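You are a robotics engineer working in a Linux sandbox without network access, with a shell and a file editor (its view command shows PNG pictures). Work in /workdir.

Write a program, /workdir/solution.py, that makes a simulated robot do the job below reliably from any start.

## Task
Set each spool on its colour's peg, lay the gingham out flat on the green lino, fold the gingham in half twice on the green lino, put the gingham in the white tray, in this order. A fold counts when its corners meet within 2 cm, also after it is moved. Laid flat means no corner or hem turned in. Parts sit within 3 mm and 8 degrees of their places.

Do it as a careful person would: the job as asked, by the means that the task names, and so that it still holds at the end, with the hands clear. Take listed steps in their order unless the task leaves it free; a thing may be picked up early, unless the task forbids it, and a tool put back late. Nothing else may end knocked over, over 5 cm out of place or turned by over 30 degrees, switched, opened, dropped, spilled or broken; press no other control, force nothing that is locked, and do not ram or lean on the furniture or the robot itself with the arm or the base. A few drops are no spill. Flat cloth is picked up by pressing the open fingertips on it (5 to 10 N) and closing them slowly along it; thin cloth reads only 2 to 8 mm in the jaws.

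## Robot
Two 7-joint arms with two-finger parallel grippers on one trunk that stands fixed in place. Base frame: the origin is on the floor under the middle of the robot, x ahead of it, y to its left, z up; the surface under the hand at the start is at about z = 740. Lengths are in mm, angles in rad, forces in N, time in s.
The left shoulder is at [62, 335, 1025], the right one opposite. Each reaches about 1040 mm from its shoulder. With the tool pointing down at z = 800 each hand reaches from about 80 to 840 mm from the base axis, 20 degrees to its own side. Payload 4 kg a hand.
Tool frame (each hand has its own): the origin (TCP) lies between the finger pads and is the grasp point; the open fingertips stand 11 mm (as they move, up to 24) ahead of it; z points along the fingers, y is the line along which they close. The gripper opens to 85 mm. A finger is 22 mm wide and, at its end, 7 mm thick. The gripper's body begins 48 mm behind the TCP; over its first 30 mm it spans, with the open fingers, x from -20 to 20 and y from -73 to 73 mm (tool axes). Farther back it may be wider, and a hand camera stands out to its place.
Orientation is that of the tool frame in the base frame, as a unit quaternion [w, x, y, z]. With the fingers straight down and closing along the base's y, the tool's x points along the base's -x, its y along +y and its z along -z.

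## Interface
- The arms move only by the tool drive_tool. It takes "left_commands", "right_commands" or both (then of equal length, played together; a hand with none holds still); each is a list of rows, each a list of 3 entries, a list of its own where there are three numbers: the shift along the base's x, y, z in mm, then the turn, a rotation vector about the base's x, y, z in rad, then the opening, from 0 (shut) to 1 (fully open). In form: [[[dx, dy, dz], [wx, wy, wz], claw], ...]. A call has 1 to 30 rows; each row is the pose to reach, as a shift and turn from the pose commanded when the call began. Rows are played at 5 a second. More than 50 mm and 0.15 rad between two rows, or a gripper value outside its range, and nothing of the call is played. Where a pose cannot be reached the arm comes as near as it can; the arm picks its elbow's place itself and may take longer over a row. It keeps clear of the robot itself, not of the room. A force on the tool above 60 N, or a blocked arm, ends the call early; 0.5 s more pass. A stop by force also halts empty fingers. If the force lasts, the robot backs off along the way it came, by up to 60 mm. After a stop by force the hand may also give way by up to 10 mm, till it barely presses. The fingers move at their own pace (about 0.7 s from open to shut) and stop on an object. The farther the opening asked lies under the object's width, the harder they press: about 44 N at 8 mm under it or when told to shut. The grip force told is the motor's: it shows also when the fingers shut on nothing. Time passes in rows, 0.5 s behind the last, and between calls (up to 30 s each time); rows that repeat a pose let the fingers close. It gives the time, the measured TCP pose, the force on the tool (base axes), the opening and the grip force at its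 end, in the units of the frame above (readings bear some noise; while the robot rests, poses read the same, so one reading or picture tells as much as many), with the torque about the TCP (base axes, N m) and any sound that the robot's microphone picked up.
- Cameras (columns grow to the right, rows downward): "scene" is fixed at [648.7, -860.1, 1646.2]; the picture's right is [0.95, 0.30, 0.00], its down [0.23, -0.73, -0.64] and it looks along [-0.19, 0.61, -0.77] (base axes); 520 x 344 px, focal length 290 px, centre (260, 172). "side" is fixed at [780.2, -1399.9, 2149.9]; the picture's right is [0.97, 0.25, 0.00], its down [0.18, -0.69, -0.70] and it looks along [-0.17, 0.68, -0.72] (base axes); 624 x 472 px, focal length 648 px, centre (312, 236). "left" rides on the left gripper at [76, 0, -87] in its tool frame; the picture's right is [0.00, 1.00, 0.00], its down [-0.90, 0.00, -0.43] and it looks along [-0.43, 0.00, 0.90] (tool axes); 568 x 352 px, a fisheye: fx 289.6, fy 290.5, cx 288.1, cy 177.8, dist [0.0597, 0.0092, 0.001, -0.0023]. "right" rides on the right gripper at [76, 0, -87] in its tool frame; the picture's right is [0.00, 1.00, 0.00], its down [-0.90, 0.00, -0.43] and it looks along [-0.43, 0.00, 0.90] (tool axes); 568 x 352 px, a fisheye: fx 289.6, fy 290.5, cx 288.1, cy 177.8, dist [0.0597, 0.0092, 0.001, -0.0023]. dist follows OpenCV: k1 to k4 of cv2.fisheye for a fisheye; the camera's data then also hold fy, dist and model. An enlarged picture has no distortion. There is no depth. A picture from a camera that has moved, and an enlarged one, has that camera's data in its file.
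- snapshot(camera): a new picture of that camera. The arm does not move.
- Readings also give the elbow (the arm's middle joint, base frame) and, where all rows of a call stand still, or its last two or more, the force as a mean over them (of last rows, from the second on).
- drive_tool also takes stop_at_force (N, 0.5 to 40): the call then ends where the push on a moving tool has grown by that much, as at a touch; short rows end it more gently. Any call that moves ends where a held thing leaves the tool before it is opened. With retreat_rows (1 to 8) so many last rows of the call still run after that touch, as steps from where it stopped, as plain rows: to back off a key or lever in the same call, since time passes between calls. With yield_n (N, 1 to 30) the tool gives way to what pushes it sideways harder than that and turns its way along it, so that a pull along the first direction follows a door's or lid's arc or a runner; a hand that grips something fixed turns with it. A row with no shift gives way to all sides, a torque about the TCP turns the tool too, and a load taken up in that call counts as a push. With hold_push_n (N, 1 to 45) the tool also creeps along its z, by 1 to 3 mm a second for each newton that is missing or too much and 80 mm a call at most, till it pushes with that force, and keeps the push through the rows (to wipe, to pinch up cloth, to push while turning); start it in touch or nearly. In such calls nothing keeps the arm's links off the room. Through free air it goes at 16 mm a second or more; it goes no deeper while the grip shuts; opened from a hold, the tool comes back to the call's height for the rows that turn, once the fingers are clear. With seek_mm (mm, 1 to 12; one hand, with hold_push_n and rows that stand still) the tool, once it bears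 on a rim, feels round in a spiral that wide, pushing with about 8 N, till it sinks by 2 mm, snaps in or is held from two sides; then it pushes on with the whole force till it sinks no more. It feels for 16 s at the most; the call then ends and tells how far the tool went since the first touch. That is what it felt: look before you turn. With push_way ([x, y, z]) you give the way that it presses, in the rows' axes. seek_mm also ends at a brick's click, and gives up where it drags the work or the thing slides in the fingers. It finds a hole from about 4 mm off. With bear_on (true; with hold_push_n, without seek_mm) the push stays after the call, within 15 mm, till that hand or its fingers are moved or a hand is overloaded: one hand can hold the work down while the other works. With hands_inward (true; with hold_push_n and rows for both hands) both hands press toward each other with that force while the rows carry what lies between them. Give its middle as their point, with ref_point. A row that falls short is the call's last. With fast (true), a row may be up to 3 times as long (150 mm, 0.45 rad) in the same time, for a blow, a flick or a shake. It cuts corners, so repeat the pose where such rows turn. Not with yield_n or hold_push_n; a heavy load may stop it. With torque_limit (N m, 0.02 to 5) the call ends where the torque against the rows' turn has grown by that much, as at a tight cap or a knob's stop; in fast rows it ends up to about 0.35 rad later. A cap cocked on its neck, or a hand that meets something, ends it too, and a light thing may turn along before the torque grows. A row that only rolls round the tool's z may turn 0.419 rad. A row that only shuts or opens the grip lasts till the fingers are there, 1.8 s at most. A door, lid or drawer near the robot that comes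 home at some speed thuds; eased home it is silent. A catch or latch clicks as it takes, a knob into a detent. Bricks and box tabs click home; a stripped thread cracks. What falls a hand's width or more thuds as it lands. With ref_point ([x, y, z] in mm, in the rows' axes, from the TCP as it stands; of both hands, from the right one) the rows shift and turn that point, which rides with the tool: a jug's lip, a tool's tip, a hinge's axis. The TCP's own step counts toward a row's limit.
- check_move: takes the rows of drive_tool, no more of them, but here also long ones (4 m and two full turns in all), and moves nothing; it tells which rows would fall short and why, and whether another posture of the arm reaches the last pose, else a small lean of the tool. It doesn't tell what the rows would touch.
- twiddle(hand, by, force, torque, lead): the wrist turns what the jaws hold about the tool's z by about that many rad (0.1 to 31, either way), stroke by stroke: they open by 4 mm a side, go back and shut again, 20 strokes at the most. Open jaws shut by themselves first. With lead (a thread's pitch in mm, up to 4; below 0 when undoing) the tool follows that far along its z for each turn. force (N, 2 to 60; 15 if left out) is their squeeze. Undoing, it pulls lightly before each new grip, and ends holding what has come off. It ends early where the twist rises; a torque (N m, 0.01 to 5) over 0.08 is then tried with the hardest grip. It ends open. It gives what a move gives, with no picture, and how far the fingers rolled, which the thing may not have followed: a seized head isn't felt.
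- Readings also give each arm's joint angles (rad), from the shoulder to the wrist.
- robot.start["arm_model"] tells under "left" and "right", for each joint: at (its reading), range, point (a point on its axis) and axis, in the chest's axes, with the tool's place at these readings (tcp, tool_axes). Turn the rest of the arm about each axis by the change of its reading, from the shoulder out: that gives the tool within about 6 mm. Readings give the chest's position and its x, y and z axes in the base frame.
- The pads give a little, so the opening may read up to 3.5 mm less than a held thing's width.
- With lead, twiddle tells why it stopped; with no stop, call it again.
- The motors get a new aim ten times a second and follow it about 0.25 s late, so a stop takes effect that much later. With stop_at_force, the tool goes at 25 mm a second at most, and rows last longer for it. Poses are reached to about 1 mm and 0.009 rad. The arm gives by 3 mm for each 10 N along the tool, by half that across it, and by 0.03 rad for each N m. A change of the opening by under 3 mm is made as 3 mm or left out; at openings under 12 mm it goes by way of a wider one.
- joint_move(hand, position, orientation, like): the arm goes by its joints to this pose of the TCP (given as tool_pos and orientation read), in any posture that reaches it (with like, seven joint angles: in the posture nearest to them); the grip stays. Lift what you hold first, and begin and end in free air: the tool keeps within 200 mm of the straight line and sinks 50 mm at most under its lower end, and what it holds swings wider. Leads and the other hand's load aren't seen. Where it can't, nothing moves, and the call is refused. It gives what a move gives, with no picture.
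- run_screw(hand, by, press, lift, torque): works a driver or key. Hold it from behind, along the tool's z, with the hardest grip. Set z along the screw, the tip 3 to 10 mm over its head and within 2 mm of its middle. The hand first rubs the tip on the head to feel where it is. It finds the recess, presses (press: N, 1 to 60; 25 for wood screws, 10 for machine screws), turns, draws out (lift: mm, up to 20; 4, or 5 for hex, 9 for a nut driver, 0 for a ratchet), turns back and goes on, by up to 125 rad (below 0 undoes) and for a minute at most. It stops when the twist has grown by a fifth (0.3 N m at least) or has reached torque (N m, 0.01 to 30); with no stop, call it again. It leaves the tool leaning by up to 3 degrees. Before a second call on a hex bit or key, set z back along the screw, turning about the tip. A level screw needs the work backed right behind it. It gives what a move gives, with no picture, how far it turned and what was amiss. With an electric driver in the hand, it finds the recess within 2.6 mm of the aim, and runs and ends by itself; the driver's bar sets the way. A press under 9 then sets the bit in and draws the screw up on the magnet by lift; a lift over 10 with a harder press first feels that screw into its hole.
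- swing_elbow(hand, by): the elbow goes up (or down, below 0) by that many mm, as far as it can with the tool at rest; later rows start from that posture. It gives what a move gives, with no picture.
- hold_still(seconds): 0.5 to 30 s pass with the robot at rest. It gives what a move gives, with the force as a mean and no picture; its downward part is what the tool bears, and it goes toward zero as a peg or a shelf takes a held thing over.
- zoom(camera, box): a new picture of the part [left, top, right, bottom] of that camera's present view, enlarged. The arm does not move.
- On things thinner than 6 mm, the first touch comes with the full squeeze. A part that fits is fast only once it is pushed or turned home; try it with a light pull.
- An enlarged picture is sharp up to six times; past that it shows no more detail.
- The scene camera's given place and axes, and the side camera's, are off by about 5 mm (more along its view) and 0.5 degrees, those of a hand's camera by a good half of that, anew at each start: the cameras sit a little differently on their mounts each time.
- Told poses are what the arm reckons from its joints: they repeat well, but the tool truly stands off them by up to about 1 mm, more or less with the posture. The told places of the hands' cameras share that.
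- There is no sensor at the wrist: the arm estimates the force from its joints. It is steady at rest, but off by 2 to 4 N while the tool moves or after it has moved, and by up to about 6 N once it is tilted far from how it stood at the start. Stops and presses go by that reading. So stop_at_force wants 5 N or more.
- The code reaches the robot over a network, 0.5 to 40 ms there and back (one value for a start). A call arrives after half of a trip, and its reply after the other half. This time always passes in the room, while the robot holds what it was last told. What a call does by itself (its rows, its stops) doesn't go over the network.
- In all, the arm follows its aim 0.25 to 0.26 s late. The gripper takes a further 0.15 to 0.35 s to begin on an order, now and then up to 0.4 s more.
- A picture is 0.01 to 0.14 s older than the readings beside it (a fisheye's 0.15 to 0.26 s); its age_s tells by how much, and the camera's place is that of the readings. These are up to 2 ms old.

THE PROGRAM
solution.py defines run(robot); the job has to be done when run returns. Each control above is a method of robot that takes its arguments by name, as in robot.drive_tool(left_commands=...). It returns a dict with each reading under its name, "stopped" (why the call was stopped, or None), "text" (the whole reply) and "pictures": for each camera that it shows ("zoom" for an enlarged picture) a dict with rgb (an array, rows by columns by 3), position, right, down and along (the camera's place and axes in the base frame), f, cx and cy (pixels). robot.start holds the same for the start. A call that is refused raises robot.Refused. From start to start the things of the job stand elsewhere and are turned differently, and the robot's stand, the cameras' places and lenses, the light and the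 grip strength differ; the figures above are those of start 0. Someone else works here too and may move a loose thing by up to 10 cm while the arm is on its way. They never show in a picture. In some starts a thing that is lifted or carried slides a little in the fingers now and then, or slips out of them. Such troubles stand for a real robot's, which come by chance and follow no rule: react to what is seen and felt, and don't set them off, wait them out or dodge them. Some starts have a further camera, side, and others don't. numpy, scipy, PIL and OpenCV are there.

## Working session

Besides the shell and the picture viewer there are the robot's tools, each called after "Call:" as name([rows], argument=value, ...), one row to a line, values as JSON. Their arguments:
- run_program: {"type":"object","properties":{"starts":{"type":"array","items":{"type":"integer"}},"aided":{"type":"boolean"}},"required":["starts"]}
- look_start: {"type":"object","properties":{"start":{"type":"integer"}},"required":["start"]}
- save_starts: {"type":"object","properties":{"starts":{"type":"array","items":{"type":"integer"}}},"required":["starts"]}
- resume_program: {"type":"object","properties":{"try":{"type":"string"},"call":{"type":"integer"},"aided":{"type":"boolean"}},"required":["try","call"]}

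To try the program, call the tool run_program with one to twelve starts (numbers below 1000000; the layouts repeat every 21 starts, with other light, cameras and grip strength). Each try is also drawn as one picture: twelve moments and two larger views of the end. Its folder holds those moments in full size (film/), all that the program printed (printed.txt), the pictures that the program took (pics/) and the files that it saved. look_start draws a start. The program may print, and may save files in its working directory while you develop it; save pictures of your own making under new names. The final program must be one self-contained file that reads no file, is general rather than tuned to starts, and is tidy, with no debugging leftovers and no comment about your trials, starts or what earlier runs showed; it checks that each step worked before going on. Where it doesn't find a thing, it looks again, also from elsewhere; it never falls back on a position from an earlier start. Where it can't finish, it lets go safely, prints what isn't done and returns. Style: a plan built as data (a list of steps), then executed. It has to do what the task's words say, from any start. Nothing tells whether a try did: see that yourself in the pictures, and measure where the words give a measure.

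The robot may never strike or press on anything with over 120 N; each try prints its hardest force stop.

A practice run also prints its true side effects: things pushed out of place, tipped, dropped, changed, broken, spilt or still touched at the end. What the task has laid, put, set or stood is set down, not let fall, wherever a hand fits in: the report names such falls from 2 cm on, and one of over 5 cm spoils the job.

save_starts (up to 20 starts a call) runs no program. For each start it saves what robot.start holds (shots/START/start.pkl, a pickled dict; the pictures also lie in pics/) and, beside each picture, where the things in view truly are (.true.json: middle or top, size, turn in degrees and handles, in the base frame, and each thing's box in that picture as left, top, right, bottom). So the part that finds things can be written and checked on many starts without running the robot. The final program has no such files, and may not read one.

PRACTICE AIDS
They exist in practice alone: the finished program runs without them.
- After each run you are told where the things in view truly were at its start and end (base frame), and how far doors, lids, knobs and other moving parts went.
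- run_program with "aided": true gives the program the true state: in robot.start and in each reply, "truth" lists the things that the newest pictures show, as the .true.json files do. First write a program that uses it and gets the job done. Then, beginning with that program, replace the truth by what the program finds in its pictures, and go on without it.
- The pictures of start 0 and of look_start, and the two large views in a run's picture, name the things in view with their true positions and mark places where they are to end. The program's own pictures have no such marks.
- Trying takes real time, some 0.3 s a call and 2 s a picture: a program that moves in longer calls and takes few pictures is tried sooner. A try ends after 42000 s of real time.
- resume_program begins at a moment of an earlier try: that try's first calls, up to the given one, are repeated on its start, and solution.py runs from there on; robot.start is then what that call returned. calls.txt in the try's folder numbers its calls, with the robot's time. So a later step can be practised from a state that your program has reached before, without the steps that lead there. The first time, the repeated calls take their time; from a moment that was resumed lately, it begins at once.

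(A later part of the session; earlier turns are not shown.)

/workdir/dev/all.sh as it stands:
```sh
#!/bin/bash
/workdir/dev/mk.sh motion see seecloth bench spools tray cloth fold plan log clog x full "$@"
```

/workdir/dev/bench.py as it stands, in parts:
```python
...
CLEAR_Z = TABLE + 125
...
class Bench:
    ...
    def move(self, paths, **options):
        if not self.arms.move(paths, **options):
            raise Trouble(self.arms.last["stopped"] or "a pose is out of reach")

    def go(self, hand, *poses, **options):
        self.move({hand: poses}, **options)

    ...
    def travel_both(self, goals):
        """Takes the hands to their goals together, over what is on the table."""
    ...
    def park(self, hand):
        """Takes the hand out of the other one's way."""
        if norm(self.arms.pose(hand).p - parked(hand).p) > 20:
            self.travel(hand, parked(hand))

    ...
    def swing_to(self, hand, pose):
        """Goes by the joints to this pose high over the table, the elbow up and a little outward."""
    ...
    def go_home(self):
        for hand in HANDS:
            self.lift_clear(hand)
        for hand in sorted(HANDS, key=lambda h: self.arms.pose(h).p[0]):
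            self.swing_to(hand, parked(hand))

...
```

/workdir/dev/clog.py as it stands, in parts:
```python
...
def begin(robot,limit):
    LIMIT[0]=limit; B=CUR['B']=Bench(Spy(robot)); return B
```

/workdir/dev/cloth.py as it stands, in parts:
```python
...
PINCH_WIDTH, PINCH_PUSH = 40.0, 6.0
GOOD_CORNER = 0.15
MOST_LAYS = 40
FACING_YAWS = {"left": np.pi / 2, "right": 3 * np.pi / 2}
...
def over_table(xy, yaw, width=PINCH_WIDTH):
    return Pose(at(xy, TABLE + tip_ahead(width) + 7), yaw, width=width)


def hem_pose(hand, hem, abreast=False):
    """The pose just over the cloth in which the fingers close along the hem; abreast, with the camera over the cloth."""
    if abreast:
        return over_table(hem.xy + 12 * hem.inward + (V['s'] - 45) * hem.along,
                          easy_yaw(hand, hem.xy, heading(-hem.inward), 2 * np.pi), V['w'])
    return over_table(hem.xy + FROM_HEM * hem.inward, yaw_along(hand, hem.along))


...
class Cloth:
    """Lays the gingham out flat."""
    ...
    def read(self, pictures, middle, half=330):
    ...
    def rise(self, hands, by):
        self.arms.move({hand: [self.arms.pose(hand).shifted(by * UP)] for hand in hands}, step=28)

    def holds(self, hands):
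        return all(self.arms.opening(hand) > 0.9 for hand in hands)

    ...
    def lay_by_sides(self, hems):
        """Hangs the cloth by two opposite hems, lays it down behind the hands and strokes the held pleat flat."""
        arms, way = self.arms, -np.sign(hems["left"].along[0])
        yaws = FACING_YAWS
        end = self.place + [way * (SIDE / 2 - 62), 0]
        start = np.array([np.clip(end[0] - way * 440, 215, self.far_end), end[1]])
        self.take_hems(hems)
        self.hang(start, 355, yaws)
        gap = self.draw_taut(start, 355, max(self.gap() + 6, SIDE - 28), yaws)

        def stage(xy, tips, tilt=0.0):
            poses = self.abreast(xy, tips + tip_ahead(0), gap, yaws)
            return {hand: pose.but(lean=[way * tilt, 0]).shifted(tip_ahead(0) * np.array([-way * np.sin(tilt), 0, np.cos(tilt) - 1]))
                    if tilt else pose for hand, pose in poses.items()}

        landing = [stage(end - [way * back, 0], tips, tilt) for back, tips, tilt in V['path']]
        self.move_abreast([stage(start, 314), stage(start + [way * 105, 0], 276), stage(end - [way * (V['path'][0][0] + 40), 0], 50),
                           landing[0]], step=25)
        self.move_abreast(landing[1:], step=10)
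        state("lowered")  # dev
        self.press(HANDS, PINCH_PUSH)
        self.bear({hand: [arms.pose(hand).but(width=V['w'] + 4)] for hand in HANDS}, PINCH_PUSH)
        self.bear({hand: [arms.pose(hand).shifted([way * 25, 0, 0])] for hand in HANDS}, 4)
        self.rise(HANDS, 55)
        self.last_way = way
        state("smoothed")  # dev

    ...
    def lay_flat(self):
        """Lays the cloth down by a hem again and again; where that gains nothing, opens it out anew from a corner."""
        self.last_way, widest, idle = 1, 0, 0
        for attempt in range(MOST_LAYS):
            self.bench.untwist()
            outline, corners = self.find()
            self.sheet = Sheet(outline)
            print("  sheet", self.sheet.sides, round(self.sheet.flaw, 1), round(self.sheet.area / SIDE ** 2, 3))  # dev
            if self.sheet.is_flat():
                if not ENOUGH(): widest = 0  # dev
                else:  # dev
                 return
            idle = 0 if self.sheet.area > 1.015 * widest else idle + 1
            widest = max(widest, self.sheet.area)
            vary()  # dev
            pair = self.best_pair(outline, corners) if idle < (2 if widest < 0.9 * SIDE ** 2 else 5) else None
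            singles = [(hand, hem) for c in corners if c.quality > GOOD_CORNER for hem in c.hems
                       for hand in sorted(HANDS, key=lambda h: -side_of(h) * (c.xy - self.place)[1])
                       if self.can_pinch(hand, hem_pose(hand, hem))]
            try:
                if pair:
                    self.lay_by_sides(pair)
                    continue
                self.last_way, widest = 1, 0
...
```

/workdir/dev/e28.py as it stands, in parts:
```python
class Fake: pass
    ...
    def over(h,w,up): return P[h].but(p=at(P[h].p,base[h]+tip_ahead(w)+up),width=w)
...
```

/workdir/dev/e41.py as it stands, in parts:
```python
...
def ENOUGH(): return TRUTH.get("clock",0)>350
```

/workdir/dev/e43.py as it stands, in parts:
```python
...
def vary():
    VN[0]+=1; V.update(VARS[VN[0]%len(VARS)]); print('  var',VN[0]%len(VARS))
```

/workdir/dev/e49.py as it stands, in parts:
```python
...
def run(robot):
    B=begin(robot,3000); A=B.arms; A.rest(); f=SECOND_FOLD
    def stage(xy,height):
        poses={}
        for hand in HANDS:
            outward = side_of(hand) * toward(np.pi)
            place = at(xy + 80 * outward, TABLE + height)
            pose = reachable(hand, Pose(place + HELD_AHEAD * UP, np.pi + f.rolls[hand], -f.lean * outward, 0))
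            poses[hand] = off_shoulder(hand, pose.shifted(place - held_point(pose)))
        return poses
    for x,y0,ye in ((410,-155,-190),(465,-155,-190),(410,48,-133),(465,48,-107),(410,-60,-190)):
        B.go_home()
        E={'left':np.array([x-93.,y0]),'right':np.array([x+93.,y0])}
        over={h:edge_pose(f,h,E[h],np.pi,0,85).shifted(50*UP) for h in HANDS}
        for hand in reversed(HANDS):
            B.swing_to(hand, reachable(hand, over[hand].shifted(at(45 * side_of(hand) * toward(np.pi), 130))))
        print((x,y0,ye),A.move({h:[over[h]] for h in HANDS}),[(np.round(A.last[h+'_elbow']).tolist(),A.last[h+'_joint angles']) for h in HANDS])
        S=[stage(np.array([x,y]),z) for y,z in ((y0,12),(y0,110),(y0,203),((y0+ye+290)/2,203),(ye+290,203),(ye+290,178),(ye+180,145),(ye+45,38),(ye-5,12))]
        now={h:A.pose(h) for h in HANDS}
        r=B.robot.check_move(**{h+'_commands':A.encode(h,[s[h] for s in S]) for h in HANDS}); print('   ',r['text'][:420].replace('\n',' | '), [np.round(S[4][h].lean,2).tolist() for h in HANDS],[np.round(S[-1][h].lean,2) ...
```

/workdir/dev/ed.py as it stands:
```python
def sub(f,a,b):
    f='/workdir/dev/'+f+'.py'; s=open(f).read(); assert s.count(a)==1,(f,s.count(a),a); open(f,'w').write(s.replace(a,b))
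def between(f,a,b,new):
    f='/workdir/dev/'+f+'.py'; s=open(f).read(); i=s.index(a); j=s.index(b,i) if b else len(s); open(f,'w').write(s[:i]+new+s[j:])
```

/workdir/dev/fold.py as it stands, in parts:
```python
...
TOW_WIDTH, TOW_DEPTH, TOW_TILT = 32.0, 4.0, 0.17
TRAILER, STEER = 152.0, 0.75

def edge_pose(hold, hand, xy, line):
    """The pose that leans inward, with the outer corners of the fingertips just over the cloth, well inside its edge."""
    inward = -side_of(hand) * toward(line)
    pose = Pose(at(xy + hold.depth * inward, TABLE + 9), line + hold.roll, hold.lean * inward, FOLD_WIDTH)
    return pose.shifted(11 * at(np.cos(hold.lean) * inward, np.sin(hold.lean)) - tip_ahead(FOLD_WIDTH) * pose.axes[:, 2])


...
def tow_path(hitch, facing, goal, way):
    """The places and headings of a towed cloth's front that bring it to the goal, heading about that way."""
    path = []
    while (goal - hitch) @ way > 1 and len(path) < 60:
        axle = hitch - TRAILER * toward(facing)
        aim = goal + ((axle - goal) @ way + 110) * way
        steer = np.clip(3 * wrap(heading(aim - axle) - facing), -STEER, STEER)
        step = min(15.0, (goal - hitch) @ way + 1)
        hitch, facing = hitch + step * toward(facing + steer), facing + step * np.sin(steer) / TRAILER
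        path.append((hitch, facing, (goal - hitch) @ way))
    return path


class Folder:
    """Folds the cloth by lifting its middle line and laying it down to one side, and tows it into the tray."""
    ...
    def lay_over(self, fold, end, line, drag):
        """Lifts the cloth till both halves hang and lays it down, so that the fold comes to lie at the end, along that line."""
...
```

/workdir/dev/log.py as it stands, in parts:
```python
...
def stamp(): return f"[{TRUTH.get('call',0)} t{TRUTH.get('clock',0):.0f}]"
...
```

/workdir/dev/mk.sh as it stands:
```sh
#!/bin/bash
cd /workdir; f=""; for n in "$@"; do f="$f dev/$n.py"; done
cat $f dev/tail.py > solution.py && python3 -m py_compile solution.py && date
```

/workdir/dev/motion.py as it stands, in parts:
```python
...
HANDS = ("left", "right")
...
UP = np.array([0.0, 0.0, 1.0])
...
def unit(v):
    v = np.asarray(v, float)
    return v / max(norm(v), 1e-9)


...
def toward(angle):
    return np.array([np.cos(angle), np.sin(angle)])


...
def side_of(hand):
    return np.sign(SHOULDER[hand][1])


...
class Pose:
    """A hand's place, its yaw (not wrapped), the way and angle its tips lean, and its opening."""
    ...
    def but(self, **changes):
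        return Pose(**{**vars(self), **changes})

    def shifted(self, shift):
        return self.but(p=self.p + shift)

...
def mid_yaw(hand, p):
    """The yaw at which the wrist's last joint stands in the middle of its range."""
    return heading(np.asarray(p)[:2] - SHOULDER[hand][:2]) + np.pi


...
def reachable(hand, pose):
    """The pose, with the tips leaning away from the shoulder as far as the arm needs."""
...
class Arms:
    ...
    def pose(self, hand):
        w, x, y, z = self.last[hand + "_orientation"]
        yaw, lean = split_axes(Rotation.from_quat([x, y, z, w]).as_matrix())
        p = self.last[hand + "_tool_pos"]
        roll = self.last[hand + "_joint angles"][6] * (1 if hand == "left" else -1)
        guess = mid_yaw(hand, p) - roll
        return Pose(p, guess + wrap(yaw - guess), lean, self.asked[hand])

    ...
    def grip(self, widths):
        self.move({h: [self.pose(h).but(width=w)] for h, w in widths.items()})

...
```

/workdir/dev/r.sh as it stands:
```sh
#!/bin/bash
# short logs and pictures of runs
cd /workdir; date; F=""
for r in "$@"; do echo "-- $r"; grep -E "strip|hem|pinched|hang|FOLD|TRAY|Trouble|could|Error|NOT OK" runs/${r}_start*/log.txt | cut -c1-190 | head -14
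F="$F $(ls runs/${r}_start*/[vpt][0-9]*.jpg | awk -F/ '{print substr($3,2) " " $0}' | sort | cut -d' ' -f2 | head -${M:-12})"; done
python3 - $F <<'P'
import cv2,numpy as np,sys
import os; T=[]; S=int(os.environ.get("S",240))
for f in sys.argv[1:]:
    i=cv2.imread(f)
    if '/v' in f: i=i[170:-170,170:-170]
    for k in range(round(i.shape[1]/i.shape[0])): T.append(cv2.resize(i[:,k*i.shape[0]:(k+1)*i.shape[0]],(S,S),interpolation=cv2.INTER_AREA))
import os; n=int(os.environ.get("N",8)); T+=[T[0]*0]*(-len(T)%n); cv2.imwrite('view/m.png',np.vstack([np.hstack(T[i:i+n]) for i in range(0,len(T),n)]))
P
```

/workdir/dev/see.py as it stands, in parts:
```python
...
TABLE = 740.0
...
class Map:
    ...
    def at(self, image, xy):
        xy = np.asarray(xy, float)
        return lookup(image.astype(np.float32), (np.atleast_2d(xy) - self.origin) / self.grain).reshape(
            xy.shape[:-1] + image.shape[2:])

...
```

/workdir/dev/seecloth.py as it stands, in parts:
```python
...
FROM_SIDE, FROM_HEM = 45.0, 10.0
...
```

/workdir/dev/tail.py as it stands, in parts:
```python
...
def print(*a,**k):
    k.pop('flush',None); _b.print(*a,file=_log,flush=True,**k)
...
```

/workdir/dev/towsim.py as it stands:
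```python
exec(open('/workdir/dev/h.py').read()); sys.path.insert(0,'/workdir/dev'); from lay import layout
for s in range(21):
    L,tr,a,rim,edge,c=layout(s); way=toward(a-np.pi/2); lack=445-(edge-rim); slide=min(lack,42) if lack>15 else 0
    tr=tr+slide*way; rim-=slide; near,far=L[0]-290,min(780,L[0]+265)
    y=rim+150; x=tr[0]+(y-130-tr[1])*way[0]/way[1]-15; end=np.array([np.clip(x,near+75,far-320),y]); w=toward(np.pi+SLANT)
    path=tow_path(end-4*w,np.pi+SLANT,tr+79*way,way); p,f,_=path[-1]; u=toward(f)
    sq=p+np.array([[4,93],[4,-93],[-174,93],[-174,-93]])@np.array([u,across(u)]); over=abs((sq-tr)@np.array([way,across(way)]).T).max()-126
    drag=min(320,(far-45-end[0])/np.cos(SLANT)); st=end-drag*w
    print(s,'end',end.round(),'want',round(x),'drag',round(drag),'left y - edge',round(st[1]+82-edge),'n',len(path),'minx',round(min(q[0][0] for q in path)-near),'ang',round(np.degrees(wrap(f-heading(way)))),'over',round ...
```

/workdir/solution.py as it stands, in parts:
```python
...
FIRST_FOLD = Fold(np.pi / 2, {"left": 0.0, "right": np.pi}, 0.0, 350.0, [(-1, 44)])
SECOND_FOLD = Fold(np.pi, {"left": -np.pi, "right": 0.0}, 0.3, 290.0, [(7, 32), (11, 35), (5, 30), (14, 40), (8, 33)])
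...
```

```bash
cd /workdir && python3 - <<'P'
exec(open('dev/ed.py').read())
sub('cloth',"(V['s'] - 45) * hem.along","(SIDE_HOLD - FROM_SIDE) * hem.along")
sub('cloth',"2 * np.pi), V['w'])","2 * np.pi), SIDE_WIDTH)")
sub('cloth',"in V['path']]","in LANDING]")
sub('cloth',"stage(end - [way * (V['path'][0][0] + 40), 0], 50)","stage(end - [way * 40, 0], 50)")
sub('cloth',"landing = [stage(end - [way * back, 0], tips, tilt) for back, tips, tilt in LANDING]","landing = [stage(end, tips, tilt) for tips, tilt in LANDING]")
sub('cloth',"width=V['w'] + 4","width=SIDE_WIDTH + 4")
sub('cloth',"            vary()  # dev\n","")
sub('cloth',"""                if not ENOUGH(): widest = 0  # dev
                else:  # dev
                 return
""","                return\n")
sub('cloth',"GOOD_CORNER = 0.15\n","SIDE_WIDTH, SIDE_HOLD = 35.0, 30.5\nLANDING = ((44, 0.4), (33, 0.4), (24, 0.4), (14, 0.24), (5, 0.0))\nGOOD_CORNER = 0.15\n")
P
cat > dev/e58.py <<'E'
CASES={19:(48,435,-22),40:(-155,397,-237),61:(-155,460,-220),82:(-110,396,-228),103:(20,336,-60),124:(-50,392,-120)}
def run(robot):
    global TABLE,CLEAR_Z
    B=begin(robot,3000); A=B.arms; TABLE=775.; py,ex,ey=CASES[int(os.getcwd().split('start')[-1])]
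    C=Cloth(B,None,None); F=Folder(C,None); C.check_hold=lambda h:0; C.press=lambda *a:0; C.bear=lambda p,n:A.move(p)
    B.go_home()
    for fold,ends,end,line,drag,F.depth in ((FIRST_FOLD,{'left':np.array([510,py+178.]),'right':np.array([510,py-178.])},np.array([340.,py]),np.pi/2,350,186),
            (SECOND_FOLD,{'left':np.array([335.,py]),'right':np.array([526.,py])},np.array([ex,ey],float),np.pi/2+SLANT,315,178)):
        try:
            span=ends['left']-ends['right']; over={h:edge_pose(fold.holds[h],h,ends[h],fold.line).shifted(50*UP).but(width=85) for h in HANDS}
            B.park('left')
            for h in reversed(HANDS): B.swing_to(h,reachable(h,over[h].shifted(at(45*side_of(h)*unit(span),130))))
            B.move({h:[over[h]] for h in HANDS}); B.travel_both({h:edge_pose(fold.holds[h],h,ends[h],fold.line) for h in HANDS}); A.grip({h:0 for h in HANDS}); C.rise(HANDS,28); print(stamp(),'pinched')
            F.lay_over(fold,end,line,drag); print(stamp(),'OK',[(np.round(A.pose(h).lean,2).tolist(),A.last[h+'_joint angles']) for h in HANDS])
        except Trouble as t: print(stamp(),'Trouble',t)
        B.go_home()
    w=toward(np.pi+SLANT); Y=np.array([0,-1.]); path=tow_path(np.array([ex,ey],float),np.pi+SLANT,np.array([ex+15,ey-370.]),Y); hand='right'
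    roll=min(np.pi/2*np.arange(-5,6,2),key=lambda r:max(abs(f+r-mid_yaw(hand,p)) for p,f,_ in path)); print('roll',roll)
    B.travel_both({hand:over_table(np.array([ex,ey],float),np.pi+SLANT+roll,32).but(lean=-.17*w)})
    print(A.go(hand,*[Pose(at(p,TABLE+min(np.interp(left,[0,25,70],[34,50,74]),54+3*i)),f+roll,width=0) for i,(p,f,left) in enumerate(path)]))
E
dev/all.sh e58; grep -n "V\[" dev/cloth.py
```

```text
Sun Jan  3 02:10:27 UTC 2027
```

Call:
run_program(starts=[19,40,61,82,103,124], aided=true)

```text
start 19: the program ran to its end; ended at 106 s after 36 calls; force stops 0; side effects: none; picture: runs/138_start19/film.png
truly, at the start (base frame, mm): red linen spool middle [392.0, 276.0, 769.0], turned -134.0 degrees; green linen spool middle [541.0, 287.0, 769.0], turned 42.0 degrees; blue linen spool middle [246.0, 334.0, 769.0], turned -114.0 degrees; yellow linen spool middle [333.0, 307.0, 769.0], turned -90.0 degrees; black linen spool middle [472.0, 300.0, 769.0], turned 100.0 degrees; gingham middle [674.0, 359.0, 760.0], its own corners [[694.0, 324.0, 741.0], [689.0, 229.0, 757.0], [726.0, 262.0, 765.0], [578.0, 420.0, 741.0]], 23% lying open; green lino top [490.0, 15.0, 740.0], turned -90.0 degrees; fabric tray top [369.0, -353.0, 744.0], turned -94.0 degrees; thread stand middle [393.0, 395.0, 772.0], turned -90.0 degrees; thread board middle [393.0, 355.0, 744.0], turned -90.0 degrees; white tray middle [369.0, -353.0, 755.0], turned -94.0 degrees
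truly, at the end (base frame, mm): red linen spool middle [392.0, 276.0, 769.0], turned -134.0 degrees; green linen spool middle [541.0, 287.0, 769.0], turned 42.0 degrees; blue linen spool middle [246.0, 334.0, 769.0], turned -114.0 degrees; yellow linen spool middle [333.0, 307.0, 769.0], turned -90.0 degrees; black linen spool middle [472.0, 300.0, 769.0], turned 100.0 degrees; gingham middle [674.0, 359.0, 760.0], its own corners [[694.0, 324.0, 741.0], [689.0, 229.0, 757.0], [726.0, 262.0, 765.0], [578.0, 420.0, 741.0]], 23% lying open; green lino top [490.0, 15.0, 740.0], turned -90.0 degrees; fabric tray top [369.0, -353.0, 744.0], turned -94.0 degrees; white tray middle [369.0, -353.0, 755.0], turned -94.0 degrees; wing nut middle [527.0, -520.0, 751.0], turned -10.0 degrees; black collar middle [495.0, -565.0, 746.0], turned -90.0 degrees; wing nut middle [592.0, -520.0, 751.0], turned 7.0 degrees; black collar middle [560.0, -565.0, 746.0], turned -90.0 degrees; yellow painting t-shirt middle [666.0, -310.0, 775.0], its own corners (two of the hem, then the upper outer ends) [[747.0, -314.0, 742.0], [671.0, -333.0, 741.0], [650.0, -211.0, 741.0], [727.0, -383.0, 743.0]], the middle of its top edge [574.0, -257.0, 742.0], 17% lying open; wing nut middle [657.0, -520.0, 751.0], turned -2.0 degrees; black collar middle [625.0, -565.0, 746.0], turned -90.0 degrees

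start 40: the program ran to its end; ended at 103 s after 37 calls; force stops 0; side effects: none; picture: runs/138_start40/film.png
truly, at the start (base frame, mm): red linen spool middle [392.0, 276.0, 769.0], turned -134.0 degrees; green linen spool middle [541.0, 287.0, 769.0], turned 42.0 degrees; blue linen spool middle [246.0, 334.0, 769.0], turned -114.0 degrees; yellow linen spool middle [333.0, 307.0, 769.0], turned -90.0 degrees; black linen spool middle [472.0, 300.0, 769.0], turned 100.0 degrees; gingham middle [674.0, 359.0, 760.0], its own corners [[694.0, 324.0, 741.0], [689.0, 229.0, 757.0], [726.0, 262.0, 765.0], [578.0, 420.0, 741.0]], 23% lying open; green lino top [490.0, 15.0, 740.0], turned -90.0 degrees; fabric tray top [369.0, -353.0, 744.0], turned -94.0 degrees; thread stand middle [393.0, 395.0, 772.0], turned -90.0 degrees; thread board middle [393.0, 355.0, 744.0], turned -90.0 degrees; white tray middle [369.0, -353.0, 755.0], turned -94.0 degrees
truly, at the end (base frame, mm): red linen spool middle [392.0, 276.0, 769.0], turned -134.0 degrees; green linen spool middle [541.0, 287.0, 769.0], turned 42.0 degrees; blue linen spool middle [246.0, 334.0, 769.0], turned -114.0 degrees; yellow linen spool middle [333.0, 307.0, 769.0], turned -90.0 degrees; black linen spool middle [472.0, 300.0, 769.0], turned 100.0 degrees; gingham middle [674.0, 359.0, 760.0], its own corners [[694.0, 324.0, 741.0], [689.0, 229.0, 757.0], [726.0, 262.0, 765.0], [578.0, 420.0, 741.0]], 23% lying open; green lino top [490.0, 15.0, 740.0], turned -90.0 degrees; fabric tray top [369.0, -353.0, 744.0], turned -94.0 degrees; black collar middle [495.0, -565.0, 746.0], turned -90.0 degrees; wing nut middle [527.0, -520.0, 751.0], turned -10.0 degrees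; red journal middle [565.0, -645.0, 801.0], turned -180.0 degrees; black collar middle [560.0, -565.0, 746.0], turned -90.0 degrees; book rest middle [565.0, -645.0, 760.0], turned -90.0 degrees; wing nut middle [592.0, -520.0, 751.0], turned 7.0 degrees; black collar middle [625.0, -565.0, 746.0], turned -90.0 degrees; bolt press middle [540.0, -820.0, 790.0], turned -90.0 degrees

start 61: the program ran to its end; ended at 99 s after 37 calls; force stops 0; side effects: none; picture: runs/138_start61/film.png
truly, at the start (base frame, mm): red linen spool middle [392.0, 276.0, 769.0], turned -135.0 degrees; green linen spool middle [541.0, 287.0, 769.0], turned 42.0 degrees; blue linen spool middle [246.0, 334.0, 769.0], turned -114.0 degrees; yellow linen spool middle [333.0, 307.0, 769.0], turned -90.0 degrees; black linen spool middle [472.0, 300.0, 769.0], turned 100.0 degrees; gingham middle [674.0, 358.0, 760.0], its own corners [[694.0, 324.0, 741.0], [689.0, 229.0, 757.0], [726.0, 262.0, 765.0], [578.0, 420.0, 741.0]], 23% lying open; green lino top [490.0, 15.0, 740.0], turned -90.0 degrees; fabric tray top [369.0, -353.0, 744.0], turned -94.0 degrees; thread stand middle [393.0, 395.0, 772.0], turned -90.0 degrees; thread board middle [393.0, 355.0, 744.0], turned -90.0 degrees
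truly, at the end (base frame, mm): red linen spool middle [392.0, 276.0, 769.0], turned -135.0 degrees; green linen spool middle [541.0, 287.0, 769.0], turned 42.0 degrees; blue linen spool middle [246.0, 334.0, 769.0], turned -114.0 degrees; yellow linen spool middle [333.0, 307.0, 769.0], turned -90.0 degrees; black linen spool middle [472.0, 300.0, 769.0], turned 100.0 degrees; gingham middle [674.0, 358.0, 760.0], its own corners [[694.0, 324.0, 741.0], [689.0, 229.0, 757.0], [726.0, 262.0, 765.0], [578.0, 420.0, 741.0]], 23% lying open; green lino top [490.0, 15.0, 740.0], turned -90.0 degrees; fabric tray top [369.0, -353.0, 744.0], turned -94.0 degrees; black collar middle [495.0, -565.0, 746.0], turned -90.0 degrees; red journal middle [565.0, -645.0, 801.0], turned -180.0 degrees; wing nut middle [527.0, -520.0, 751.0], turned -10.0 degrees; black collar middle [560.0, -565.0, 746.0], turned -90.0 degrees; book rest middle [565.0, -645.0, 760.0], turned -90.0 degrees; wing nut middle [592.0, -520.0, 751.0], turned 7.0 degrees; black collar middle [625.0, -565.0, 746.0], turned -90.0 degrees; wing nut middle [657.0, -520.0, 751.0], turned -2.0 degrees

start 82: the program ran to its end; ended at 102 s after 38 calls; force stops 0; side effects: none; picture: runs/138_start82/film.png
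truly, at the start (base frame, mm): red linen spool middle [392.0, 276.0, 769.0], turned -135.0 degrees; green linen spool middle [541.0, 287.0, 769.0], turned 42.0 degrees; blue linen spool middle [246.0, 334.0, 769.0], turned -114.0 degrees; yellow linen spool middle [333.0, 307.0, 769.0], turned -90.0 degrees; black linen spool middle [472.0, 300.0, 769.0], turned 100.0 degrees; gingham middle [674.0, 358.0, 760.0], its own corners [[694.0, 324.0, 741.0], [689.0, 229.0, 757.0], [726.0, 262.0, 765.0], [578.0, 420.0, 741.0]], 23% lying open; green lino top [490.0, 15.0, 740.0], turned -90.0 degrees; fabric tray top [369.0, -353.0, 744.0], turned -94.0 degrees; thread stand middle [393.0, 395.0, 772.0], turned -90.0 degrees; thread board middle [393.0, 355.0, 744.0], turned -90.0 degrees
truly, at the end (base frame, mm): red linen spool middle [392.0, 276.0, 769.0], turned -135.0 degrees; green linen spool middle [541.0, 287.0, 769.0], turned 42.0 degrees; blue linen spool middle [246.0, 334.0, 769.0], turned -114.0 degrees; yellow linen spool middle [333.0, 307.0, 769.0], turned -90.0 degrees; black linen spool middle [472.0, 300.0, 769.0], turned 100.0 degrees; gingham middle [674.0, 358.0, 760.0], its own corners [[694.0, 324.0, 741.0], [689.0, 229.0, 757.0], [726.0, 262.0, 765.0], [578.0, 420.0, 741.0]], 23% lying open; green lino top [490.0, 15.0, 740.0], turned -90.0 degrees; fabric tray top [369.0, -353.0, 744.0], turned -94.0 degrees; black collar middle [495.0, -565.0, 746.0], turned -90.0 degrees; wing nut middle [527.0, -520.0, 751.0], turned -10.0 degrees; red journal middle [565.0, -645.0, 801.0], turned -180.0 degrees; black collar middle [560.0, -565.0, 746.0], turned -90.0 degrees; book rest middle [565.0, -645.0, 760.0], turned -90.0 degrees; wing nut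 middle [592.0, -520.0, 751.0], turned 7.0 degrees; black collar middle [625.0, -565.0, 746.0], turned -90.0 degrees; white tray middle [369.0, -353.0, 755.0], turned -94.0 degrees

start 103: the program ran to its end; ended at 103 s after 37 calls; force stops 0; side effects: none; picture: runs/138_start103/film.png
truly, at the start (base frame, mm): red linen spool middle [392.0, 276.0, 769.0], turned -134.0 degrees; green linen spool middle [541.0, 287.0, 769.0], turned 42.0 degrees; blue linen spool middle [246.0, 334.0, 769.0], turned -114.0 degrees; yellow linen spool middle [333.0, 307.0, 769.0], turned -90.0 degrees; black linen spool middle [472.0, 300.0, 769.0], turned 100.0 degrees; gingham middle [674.0, 359.0, 760.0], its own corners [[694.0, 324.0, 741.0], [689.0, 229.0, 757.0], [726.0, 262.0, 765.0], [578.0, 420.0, 741.0]], 23% lying open; green lino top [490.0, 15.0, 740.0], turned -90.0 degrees; fabric tray top [369.0, -353.0, 744.0], turned -94.0 degrees; thread stand middle [393.0, 395.0, 772.0], turned -90.0 degrees; thread board middle [393.0, 355.0, 744.0], turned -90.0 degrees
truly, at the end (base frame, mm): red linen spool middle [392.0, 276.0, 769.0], turned -134.0 degrees; green linen spool middle [541.0, 287.0, 769.0], turned 42.0 degrees; blue linen spool middle [246.0, 334.0, 769.0], turned -114.0 degrees; yellow linen spool middle [333.0, 307.0, 769.0], turned -90.0 degrees; black linen spool middle [472.0, 300.0, 769.0], turned 100.0 degrees; gingham middle [674.0, 359.0, 760.0], its own corners [[694.0, 324.0, 741.0], [689.0, 229.0, 757.0], [726.0, 262.0, 765.0], [578.0, 420.0, 741.0]], 23% lying open; green lino top [490.0, 15.0, 740.0], turned -90.0 degrees; fabric tray top [369.0, -353.0, 744.0], turned -94.0 degrees; white tray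 middle [369.0, -353.0, 755.0], turned -94.0 degrees; wing nut middle [527.0, -520.0, 751.0], turned -10.0 degrees; black collar middle [495.0, -565.0, 746.0], turned -90.0 degrees; black collar middle [560.0, -565.0, 746.0], turned -90.0 degrees; wing nut middle [592.0, -520.0, 751.0], turned 7.0 degrees; red journal middle [565.0, -645.0, 801.0], turned -180.0 degrees; book rest middle [565.0, -645.0, 760.0], turned -90.0 degrees; black collar middle [625.0, -565.0, 746.0], turned -90.0 degrees

start 124: the program ran to its end; ended at 103 s after 37 calls; force stops 0; side effects: none; picture: runs/138_start124/film.png
truly, at the start (base frame, mm): red linen spool middle [392.0, 276.0, 769.0], turned -135.0 degrees; green linen spool middle [541.0, 287.0, 769.0], turned 42.0 degrees; blue linen spool middle [246.0, 334.0, 769.0], turned -114.0 degrees; yellow linen spool middle [333.0, 307.0, 769.0], turned -90.0 degrees; black linen spool middle [472.0, 300.0, 769.0], turned 100.0 degrees; gingham middle [674.0, 358.0, 760.0], its own corners [[694.0, 324.0, 741.0], [689.0, 229.0, 757.0], [726.0, 262.0, 765.0], [578.0, 420.0, 741.0]], 23% lying open; green lino top [490.0, 15.0, 740.0], turned -90.0 degrees; fabric tray top [369.0, -353.0, 744.0], turned -94.0 degrees; thread stand middle [393.0, 395.0, 772.0], turned -90.0 degrees; thread board middle [393.0, 355.0, 744.0], turned -90.0 degrees
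truly, at the end (base frame, mm): red linen spool middle [392.0, 276.0, 769.0], turned -135.0 degrees; green linen spool middle [541.0, 287.0, 769.0], turned 42.0 degrees; blue linen spool middle [246.0, 334.0, 769.0], turned -114.0 degrees; yellow linen spool middle [333.0, 307.0, 769.0], turned -90.0 degrees; black linen spool middle [472.0, 300.0, 769.0], turned 100.0 degrees; gingham middle [674.0, 358.0, 760.0], its own corners [[694.0, 324.0, 741.0], [689.0, 229.0, 757.0], [726.0, 262.0, 765.0], [578.0, 420.0, 741.0]], 23% lying open; green lino top [490.0, 15.0, 740.0], turned -90.0 degrees; fabric tray top [369.0, -353.0, 744.0], turned -94.0 degrees; black collar middle [495.0, -565.0, 746.0], turned -90.0 degrees; wing nut middle [527.0, -520.0, 751.0], turned -10.0 degrees; white tray middle [369.0, -353.0, 755.0], turned -94.0 degrees; black collar middle [560.0, -565.0, 746.0], turned -90.0 degrees; wing nut middle [592.0, -520.0, 751.0], turned 7.0 degrees; red journal middle [565.0, -645.0, 801.0], turned -180.0 degrees; book rest middle [565.0, -645.0, 760.0], turned -90.0 degrees; black collar middle [625.0, -565.0, 746.0], turned -90.0 degrees
```

```bash
cd /workdir; for d in runs/138_start*; do echo $d; grep -E "OK|Trouble|roll|True|False|Error|ELBOW" $d/log.txt | cut -c1-520; done
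```

```text
runs/138_start103
[15 t40] OK [([0.0, 0.0], [-0.281, 0.478, -1.014, 2.203, 0.599, 0.768, 0.438]), ([0.0, 0.0], [-0.154, 0.52, -1.009, 2.15, 0.627, 0.798, 0.311])]
[31 t79] OK [([0.79, -0.07], [0.979, 0.747, -0.862, 2.262, 1.468, 1.354, -1.682]), ([0.29, 0.12], [0.86, 0.223, 0.239, 2.4, 0.12, 0.218, -1.82])]
roll -1.5707963267948966
True
runs/138_start124
[15 t43] OK [([0.0, 0.0], [-0.01, 0.522, -0.927, 2.094, 0.59, 0.803, 0.288]), ([0.0, 0.0], [-0.398, 0.452, -1.028, 2.243, 0.59, 0.74, 0.534])]
[31 t80] OK [([0.78, -0.07], [0.902, 0.775, -0.775, 2.058, 1.532, 1.278, -1.447]), ([0.34, 0.22], [-0.087, 0.283, -0.412, 2.402, 0.002, 0.091, -1.361])]
roll -1.5707963267948966
True
runs/138_start19
[14 t42] OK [([0.0, -0.0], [-0.386, 0.452, -1.023, 2.238, 0.583, 0.745, 0.532]), ([0.0, -0.0], [-0.009, 0.52, -0.92, 2.096, 0.588, 0.801, 0.295])]
[30 t82] OK [([0.79, -0.06], [0.616, 0.744, -0.894, 2.334, 1.712, 1.283, -1.557]), ([0.59, 0.31], [0.73, 0.407, 0.209, 2.449, 0.094, -0.377, -1.74])]
roll -1.5707963267948966
True
runs/138_start40
[15 t44] OK [([0.0, 0.0], [0.333, 0.614, -0.792, 1.868, 0.559, 0.894, 0.173]), ([0.0, 0.0], [-0.846, 0.438, -1.114, 2.304, 0.606, 0.73, 0.873])]
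[31 t82] OK [([0.78, -0.07], [1.047, 0.899, -0.686, 1.656, 1.468, 1.302, -1.197]), ([0.32, 0.31], [-0.955, 0.426, -0.827, 2.353, -0.239, 0.244, -0.63])]
roll -1.5707963267948966
True
runs/138_start61
[15 t41] OK [([0.0, -0.0], [0.333, 0.614, -0.791, 1.866, 0.555, 0.894, 0.173]), ([0.0, -0.0], [-0.841, 0.436, -1.11, 2.3, 0.606, 0.735, 0.874])]
[31 t78] OK [([0.78, -0.07], [0.922, 0.885, -0.667, 1.676, 1.527, 1.213, -1.134]), ([0.53, 0.32], [-0.89, 0.553, -0.869, 2.389, -0.059, -0.105, -0.808])]
roll -1.5707963267948966
True
runs/138_start82
[16 t43] OK [([0.0, -0.0], [0.208, 0.565, -0.829, 1.974, 0.559, 0.84, 0.225]), ([0.0, -0.0], [-0.661, 0.445, -1.098, 2.288, 0.611, 0.737, 0.695])]
[32 t80] OK [([0.79, -0.06], [1.035, 0.897, -0.707, 1.686, 1.477, 1.319, -1.215]), ([0.32, 0.31], [-0.946, 0.428, -0.859, 2.361, -0.154, 0.229, -0.749])]
roll -1.5707963267948966
True
```

```bash
cd /workdir && grep -E "hang|pinched" runs/137_start8/log.txt | cut -c1-220; grep -E "hang" runs/136_start8/log.txt | cut -c1-200 | head -12; python3 - <<'P'
import cv2,numpy as np,glob
fs=sorted(glob.glob('runs/137_start8/p[0-9]*.jpg')); cv2.imwrite('view/m.png',np.hstack([cv2.imread(f) for f in fs]))
P
```

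```text
[10 t354] pinched l[333, -50, 779] w2.8 r[490, -52, 776] w3.6 [[514, 111, 742], [513, -212, 741], [516, -214, 742], [515, 104, 748]] 0.46
hang t.7 -1 hang:[-12,-6,6,40] [32, 30, 26, 43]
hang    145:[-13,-4,4,-5] 38:[-12,-4,4,-6] 22:[-11,-3,3,-7] 20:[-11,-3,3,-7] side [-3, 1, -1, 2] 14
hang t1 -1 hang:[-38,-6,6,10] [31, 27, 27, 50]
hang    145:[-16,-4,4,-14] 38:[-15,-3,3,-15] 20:[-14,-2,2,-16] 18:[-12,-2,2,-16] side [-5, -1, 1, -4] 20
hang rub -1 hang:[26,-39,39,64] [28, 1, 1, 31]
hang    145:[-11,-47,47,25] 38:[-8,-48,48,14] 17:[-4,-48,48,6] 15:[-1,-47,47,5] side [-126, 2, -2, -124] 136
hang mid -1 hang:[-33,-7,7,8] [30, 26, 24, 35]
hang    140:[-24,-4,4,4] 120:[-24,-4,4,4] 115:[-24,-4,4,4] 38:[-18,-4,4,4] 20:[-14,-2,2,-4] side [-4, 2, -2, 2] 17
hang mid 1 hang:[-12,-8,8,20] [34, 25, 24, 29]
hang    140:[-30,-1,1,3] 120:[-31,-1,1,-1] 115:[-30,-1,1,0] 38:[-24,-1,1,-1] 20:[-22,0,0,-2] side [-4, 0, 0, 0] 22
hang low -1 hang:[-11,-5,5,29] [30, 24, 22, 34]
hang    145:[-16,-3,3,6] 60:[-16,-3,3,5] 50:[-16,-3,3,3] 20:[-14,-2,2,-2] side [-2, 3, -3, 3] 17
hang low 1 hang:[-25,-8,8,12] [36, 24, 25, 31]
hang    145:[-28,0,0,-2] 60:[-24,0,0,-4] 50:[-23,0,0,-3] 20:[-22,0,0,-4] side [-5, -1, 1, -1] 23
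hang top -1 hang:[-6,-4,4,32] [31, 25, 22, 34]
hang    160:[-17,-3,3,4] 145:[-17,-3,3,2] 38:[-16,-3,3,2] 20:[-16,-3,3,-2] side [-4, 2, -2, 4] 19
hang top 1 hang:[-22,-6,6,15] [33, 22, 24, 30]
hang    160:[-41,-1,1,-2] 145:[-25,-1,1,-2] 38:[-20,0,0,-4] 20:[-20,0,0,-4] side [-4, -1, 1, -1] 22
```

```bash
cd /workdir && sed -i 's/^TRAILER, STEER = 152.0, 0.75/TRAILER, STEER = 152.0, 0.62/; s/(goal - hitch) @ way + 1)/(goal - hitch) @ way + 1)/' dev/fold.py && python3 dev/towsim.py | awk '{printf "%s/%s ", $(NF-2), $NF}'; dev/all.sh e46
```

```text
0/-29 2/-29 0/-29 1/-29 2/-29 1/-29 0/-29 1/-29 1/-27 0/-29 3/-26 1/-29 2/-27 0/-29 1/-29 1/-29 1/-29 8/-19 2/-29 1/-29 1/-28 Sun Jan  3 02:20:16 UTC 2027
```

Call:
resume_program(try="106_start8", call=164, aided=true)

```text
start 8: the program ran to its end; ended at 440 s after 60 calls; force stops 0; side effects: none; picture: runs/139_start8/film.png
truly, at the start (base frame, mm): red linen spool middle [493.0, 207.0, 769.0], turned -90.0 degrees; green linen spool middle [641.0, 231.0, 769.0], turned -14.0 degrees; blue linen spool middle [373.0, 207.0, 769.0], turned -90.0 degrees; yellow linen spool middle [433.0, 207.0, 769.0], turned -90.0 degrees; black linen spool middle [553.0, 207.0, 769.0], turned -90.0 degrees; gingham middle [778.0, 235.0, 759.0], its own corners [[781.0, 200.0, 742.0], [794.0, 108.0, 756.0], [798.0, 100.0, 763.0], [672.0, 289.0, 741.0]], 27% lying open; green lino top [590.0, -85.0, 740.0], turned -90.0 degrees; fabric tray top [476.0, -430.0, 744.0], turned -73.0 degrees; thread stand middle [493.0, 295.0, 772.0], turned -90.0 degrees; thread board middle [493.0, 255.0, 744.0], turned -90.0 degrees; white tray middle [476.0, -430.0, 755.0], turned -73.0 degrees; yellow painting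 t-shirt middle [766.0, -410.0, 775.0], its own corners (two of the hem, then the upper outer ends) [[847.0, -415.0, 742.0], [771.0, -433.0, 741.0], [750.0, -312.0, 741.0], [827.0, -483.0, 743.0]], the middle of its top edge [674.0, -357.0, 742.0], 17% lying open
truly, at the end (base frame, mm): red linen spool middle [493.0, 207.0, 769.0], turned -90.0 degrees; green linen spool middle [672.0, 236.0, 754.0], turned -90.0 degrees; blue linen spool middle [373.0, 207.0, 769.0], turned -90.0 degrees; yellow linen spool middle [433.0, 207.0, 769.0], turned -90.0 degrees; black linen spool middle [553.0, 207.0, 769.0], turned -90.0 degrees; gingham middle [487.0, -48.0, 751.0], its own corners [[568.0, 47.0, 741.0], [515.0, -13.0, 741.0], [602.0, -125.0, 741.0], [596.0, -124.0, 749.0]], 30% lying open; green lino top [590.0, -85.0, 740.0], turned -90.0 degrees; fabric tray top [476.0, -430.0, 744.0], turned -73.0 degrees; thread stand middle [493.0, 295.0, 772.0], turned -90.0 degrees; thread board middle [493.0, 255.0, 744.0], turned -90.0 degrees; white tray middle [476.0, -430.0, 755.0], turned -73.0 degrees
EXC
```

```bash
cd /workdir && grep -E "strip|middle off|pinched|hang|laid|left|FOLD|TRAY|Trouble|Error|NOT OK" runs/139_start8/log.txt | cut -c1-220; S=260 N=6 dev/r.sh 139 >/dev/null
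```

```text
[34 t378] strip [192.7 361.8 190.  347.8] [[506, 129, 742], [507, -230, 741], [511, -232, 742], [508, 122, 748]] 0.5
  middle off 0.5 0.161
  middle off 2.2 0.163
[47 t407] pinched l[340, -51, 792] w2.8 r[494, -53, 792] w2.4 [[511, 110, 741], [510, -212, 741], [515, -211, 742], [511, 102, 749]] 0.44
[49 t414] hang l[647, 100, 951] w2.8 r[720, -36, 952] w2.4 [[665, 106, 741], [612, 41, 741], [725, -52, 769], [760, -21, 780]] 0.12
[51 t418] laid [9, 81, 138, 142, 173, 175] l[365, -52, 768] w2.8 r[439, -188, 770] w2.4 [[568, 47, 741], [514, -13, 741], [601, -125, 741], [596, -124, 749]] 0.29
[53 t421] left [10, 80, 138, 142, 173, 175] l[348, -62, 833] w19.6 r[422, -198, 834] w20.4 [[568, 47, 741], [515, -13, 741], [602, -125, 741], [596, -124, 749]] 0.3
[60 t440] FOLD deeper [71.1  7.6] broader [-2.6 73.3] flaw 63.1 miss [10, 80, 138, 142, 173, 175] l[400, 480, 1070] w19.6 [[568, 47, 741], [515, -13, 741], [602, -125, 741], [596, -124, 749]] 0.3
    raise Trouble("the corners do not meet")
<run_path>.Trouble: the corners do not meet
```

```bash
cd /workdir && for r in 130 131 132 133 134 136 137 139; do echo "$r $(grep -h -m1 "'push'" runs/${r}_start8/log.txt | sed "s/'//g; s/paths.*//" | cut -c1-130)"; grep -hE "pinched|hang" runs/${r}_start8/log.txt | grep -oE "(pinched|hang|laid)|[lr]\[[0-9, -]+\] w[0-9.]+" | head -12 | tr '\n' ' ' | cut -c1-330; echo; done; grep -hE "pinched" runs/106_start8/log.txt | cut -c1-100 | head -3; for d in runs/105_start*; do echo -n "${d##*start}: "; grep -A12 "== fold the" $d/log.txt | grep pinched | grep -oE "w[0-9.]+" | head -8 | tr '\n' ' '; echo -n " force "; grep -h -m1 -oE "finger_force[^,]*" $d/calls.txt | head -1; echo; done; head -c 600 runs/139_start8/calls.txt
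```

```text
130 {push: 5, two: 1, al: 0.35, wo: 44, lo: 0.45, do: 13, wq: 44, dq: 11, drag: 335, first: left, taut: 0}
pinched l[334, -51, 778] w2.8 pinched l[334, -51, 778] w2.8 r[489, -53, 777] w3.2 hang l[354, 120, 1011] w2.8 r[499, 118, 961] w3.2 hang laid l[355, -200, 773] w2.8 r[500, -149, 771] w3.2 

131 {push: 5, two: 1, al: 0.05, wo: 44, lo: 0.45, do: 13, wq: 44, dq: 11, drag: 335, first: right, taut: 0}
pinched r[489, -53, 778] w3.6 pinched l[333, -52, 777] w2.8 r[489, -53, 778] w3.6 hang l[333, 120, 969] w2.8 r[488, 120, 964] w3.6 hang laid l[333, -200, 772] w3.2 r[490, -192, 774] w3.2 

132 {push: 6, al: 0, wo: 44, lo: 0.3, do: 15, wq: 44, dq: 11, dy: 0, drag: 300, first: right, taut: 0, tilt: 0.6, run: 30, stroke: 0}
pinched r[488, -53, 777] w3.2 pinched l[339, -51, 778] w3.2 r[489, -53, 777] w3.2 hang l[336, 124, 954] w3.2 r[486, 125, 955] w3.2 hang laid l[337, -181, 770] w3.2 r[487, -182, 770] w3.2 

133 {push: 6, al: 0, wo: 44, lo: 0.3, do: 15, wq: 44, dq: 11, dy: 0, drag: 300, first: both, taut: 0, tilt: 0, run: 10, stroke: 1}
pinched l[339, -52, 778] w4.0 r[488, -53, 777] w2.8 hang l[336, 125, 955] w4.0 r[486, 125, 955] w2.8 hang laid l[337, -176, 774] w3.6 r[487, -175, 774] w3.2 

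134 {push: 5, al: 0.3, wo: 44, lo: 0.3, do: 15, wq: 44, dq: -2, dy: 0, drag: 300, first: right, taut: 0, tilt: 0, run: 10, stroke: 1}
pinched r[501, -53, 777] w2.4 pinched l[339, -52, 778] w4.0 r[502, -52, 777] w2.4 hang l[340, 125, 994] w3.6 r[494, 123, 947] w2.4 hang laid l[337, -176, 775] w3.2 r[499, -175, 772] w2.4 

136 {push: 6, al: 0, wo: 44, lo: 0.5, do: 13, wq: 44, dq: 11, dy: 0, drag: 300, first: both, taut: 0, tilt: 0.6, run: 30, stroke: 0, 
pinched l[333, -50, 779] w2.8 r[490, -52, 776] w3.6 hang hang hang hang hang hang hang hang hang 

137 {push: 6, al: 0, wo: 44, lo: 0.5, do: 13, wq: 44, dq: 11, dy: 0, drag: 300, first: both, taut: 0, tilt: 0.6, run: 30, stroke: 0, 
pinched l[333, -50, 779] w2.8 r[490, -52, 776] w3.6 hang hang hang hang hang hang hang hang hang 

139 
pinched l[340, -51, 792] w2.8 r[494, -53, 792] w2.4 hang l[647, 100, 951] w2.8 r[720, -36, 952] w2.4 

[43 t308] pinched l[517, 120, 790] w2.8 r[515, -214, 791] w2.4 [[351, 133, 741], [345, -224, 743], [
[61 t341] pinched l[422, -208, 788] w2.8 [[506, 123, 742], [503, -231, 741], [490, -238, 742], [508,
136: w2.4 w2.4 w4.4 w2.4 w4.4 w2.4 w4.4 w2.8  force 
137: w2.3 w2.3 w2.7 w2.7 w2.3 w2.7 w3.6  force 
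138:  force 
139: w2.5 w2.9 w3.6 w3.6 w0.0 w3.6 w3.2 w2.5  force 
140: w2.3 w2.3 w2.0 w2.3 w2.0 w2.6 w2.6 w3.3  force 
141: w2.8 w2.8 w1.6 w1.6 w2.0  force 
142: w3.3 w2.0 w5.0 w5.0 w4.0  force 
143: w2.9 w2.9 w5.2 w5.2 w2.1 w5.2 w3.1  force 
144: w2.8 w2.8 w4.4 w4.4 w2.4  force 
145: w2.8 w2.5  force 
146: w2.4 w2.4 w4.5 w3.3 w2.7 w3.3 w3.6 w2.4  force 
147:  force 
1 7.6 s joint_move
2 15.5 s joint_move
3 20.0 s drive_tool
4 21.0 s hold_still
5 21.0 s zoom
6 22.1 s hold_still
7 22.1 s zoom
8 28.2 s drive_tool
9 29.2 s hold_still
10 29.3 s zoom
11 30.3 s hold_still
12 30.3 s zoom
13 33.5 s drive_tool
14 36.5 s drive_tool
15 37.5 s hold_still
16 37.5 s zoom
17 41.4 s drive_tool
18 45.0 s drive_tool
19 46.1 s hold_still
20 46.1 s zoom
21 50.0 s drive_tool
22 55.3 s drive_tool
23 56.3 s hold_still
24 56.3 s zoom
25 57.4 s hold_still
26 57.4 s zoom
27 63.5 s drive_tool
28 64.5 s hold_still
29 64.5 s zoom
30 65.6 s hold_still
31 65.6 s zoom
32 69.6 s drive_too
```

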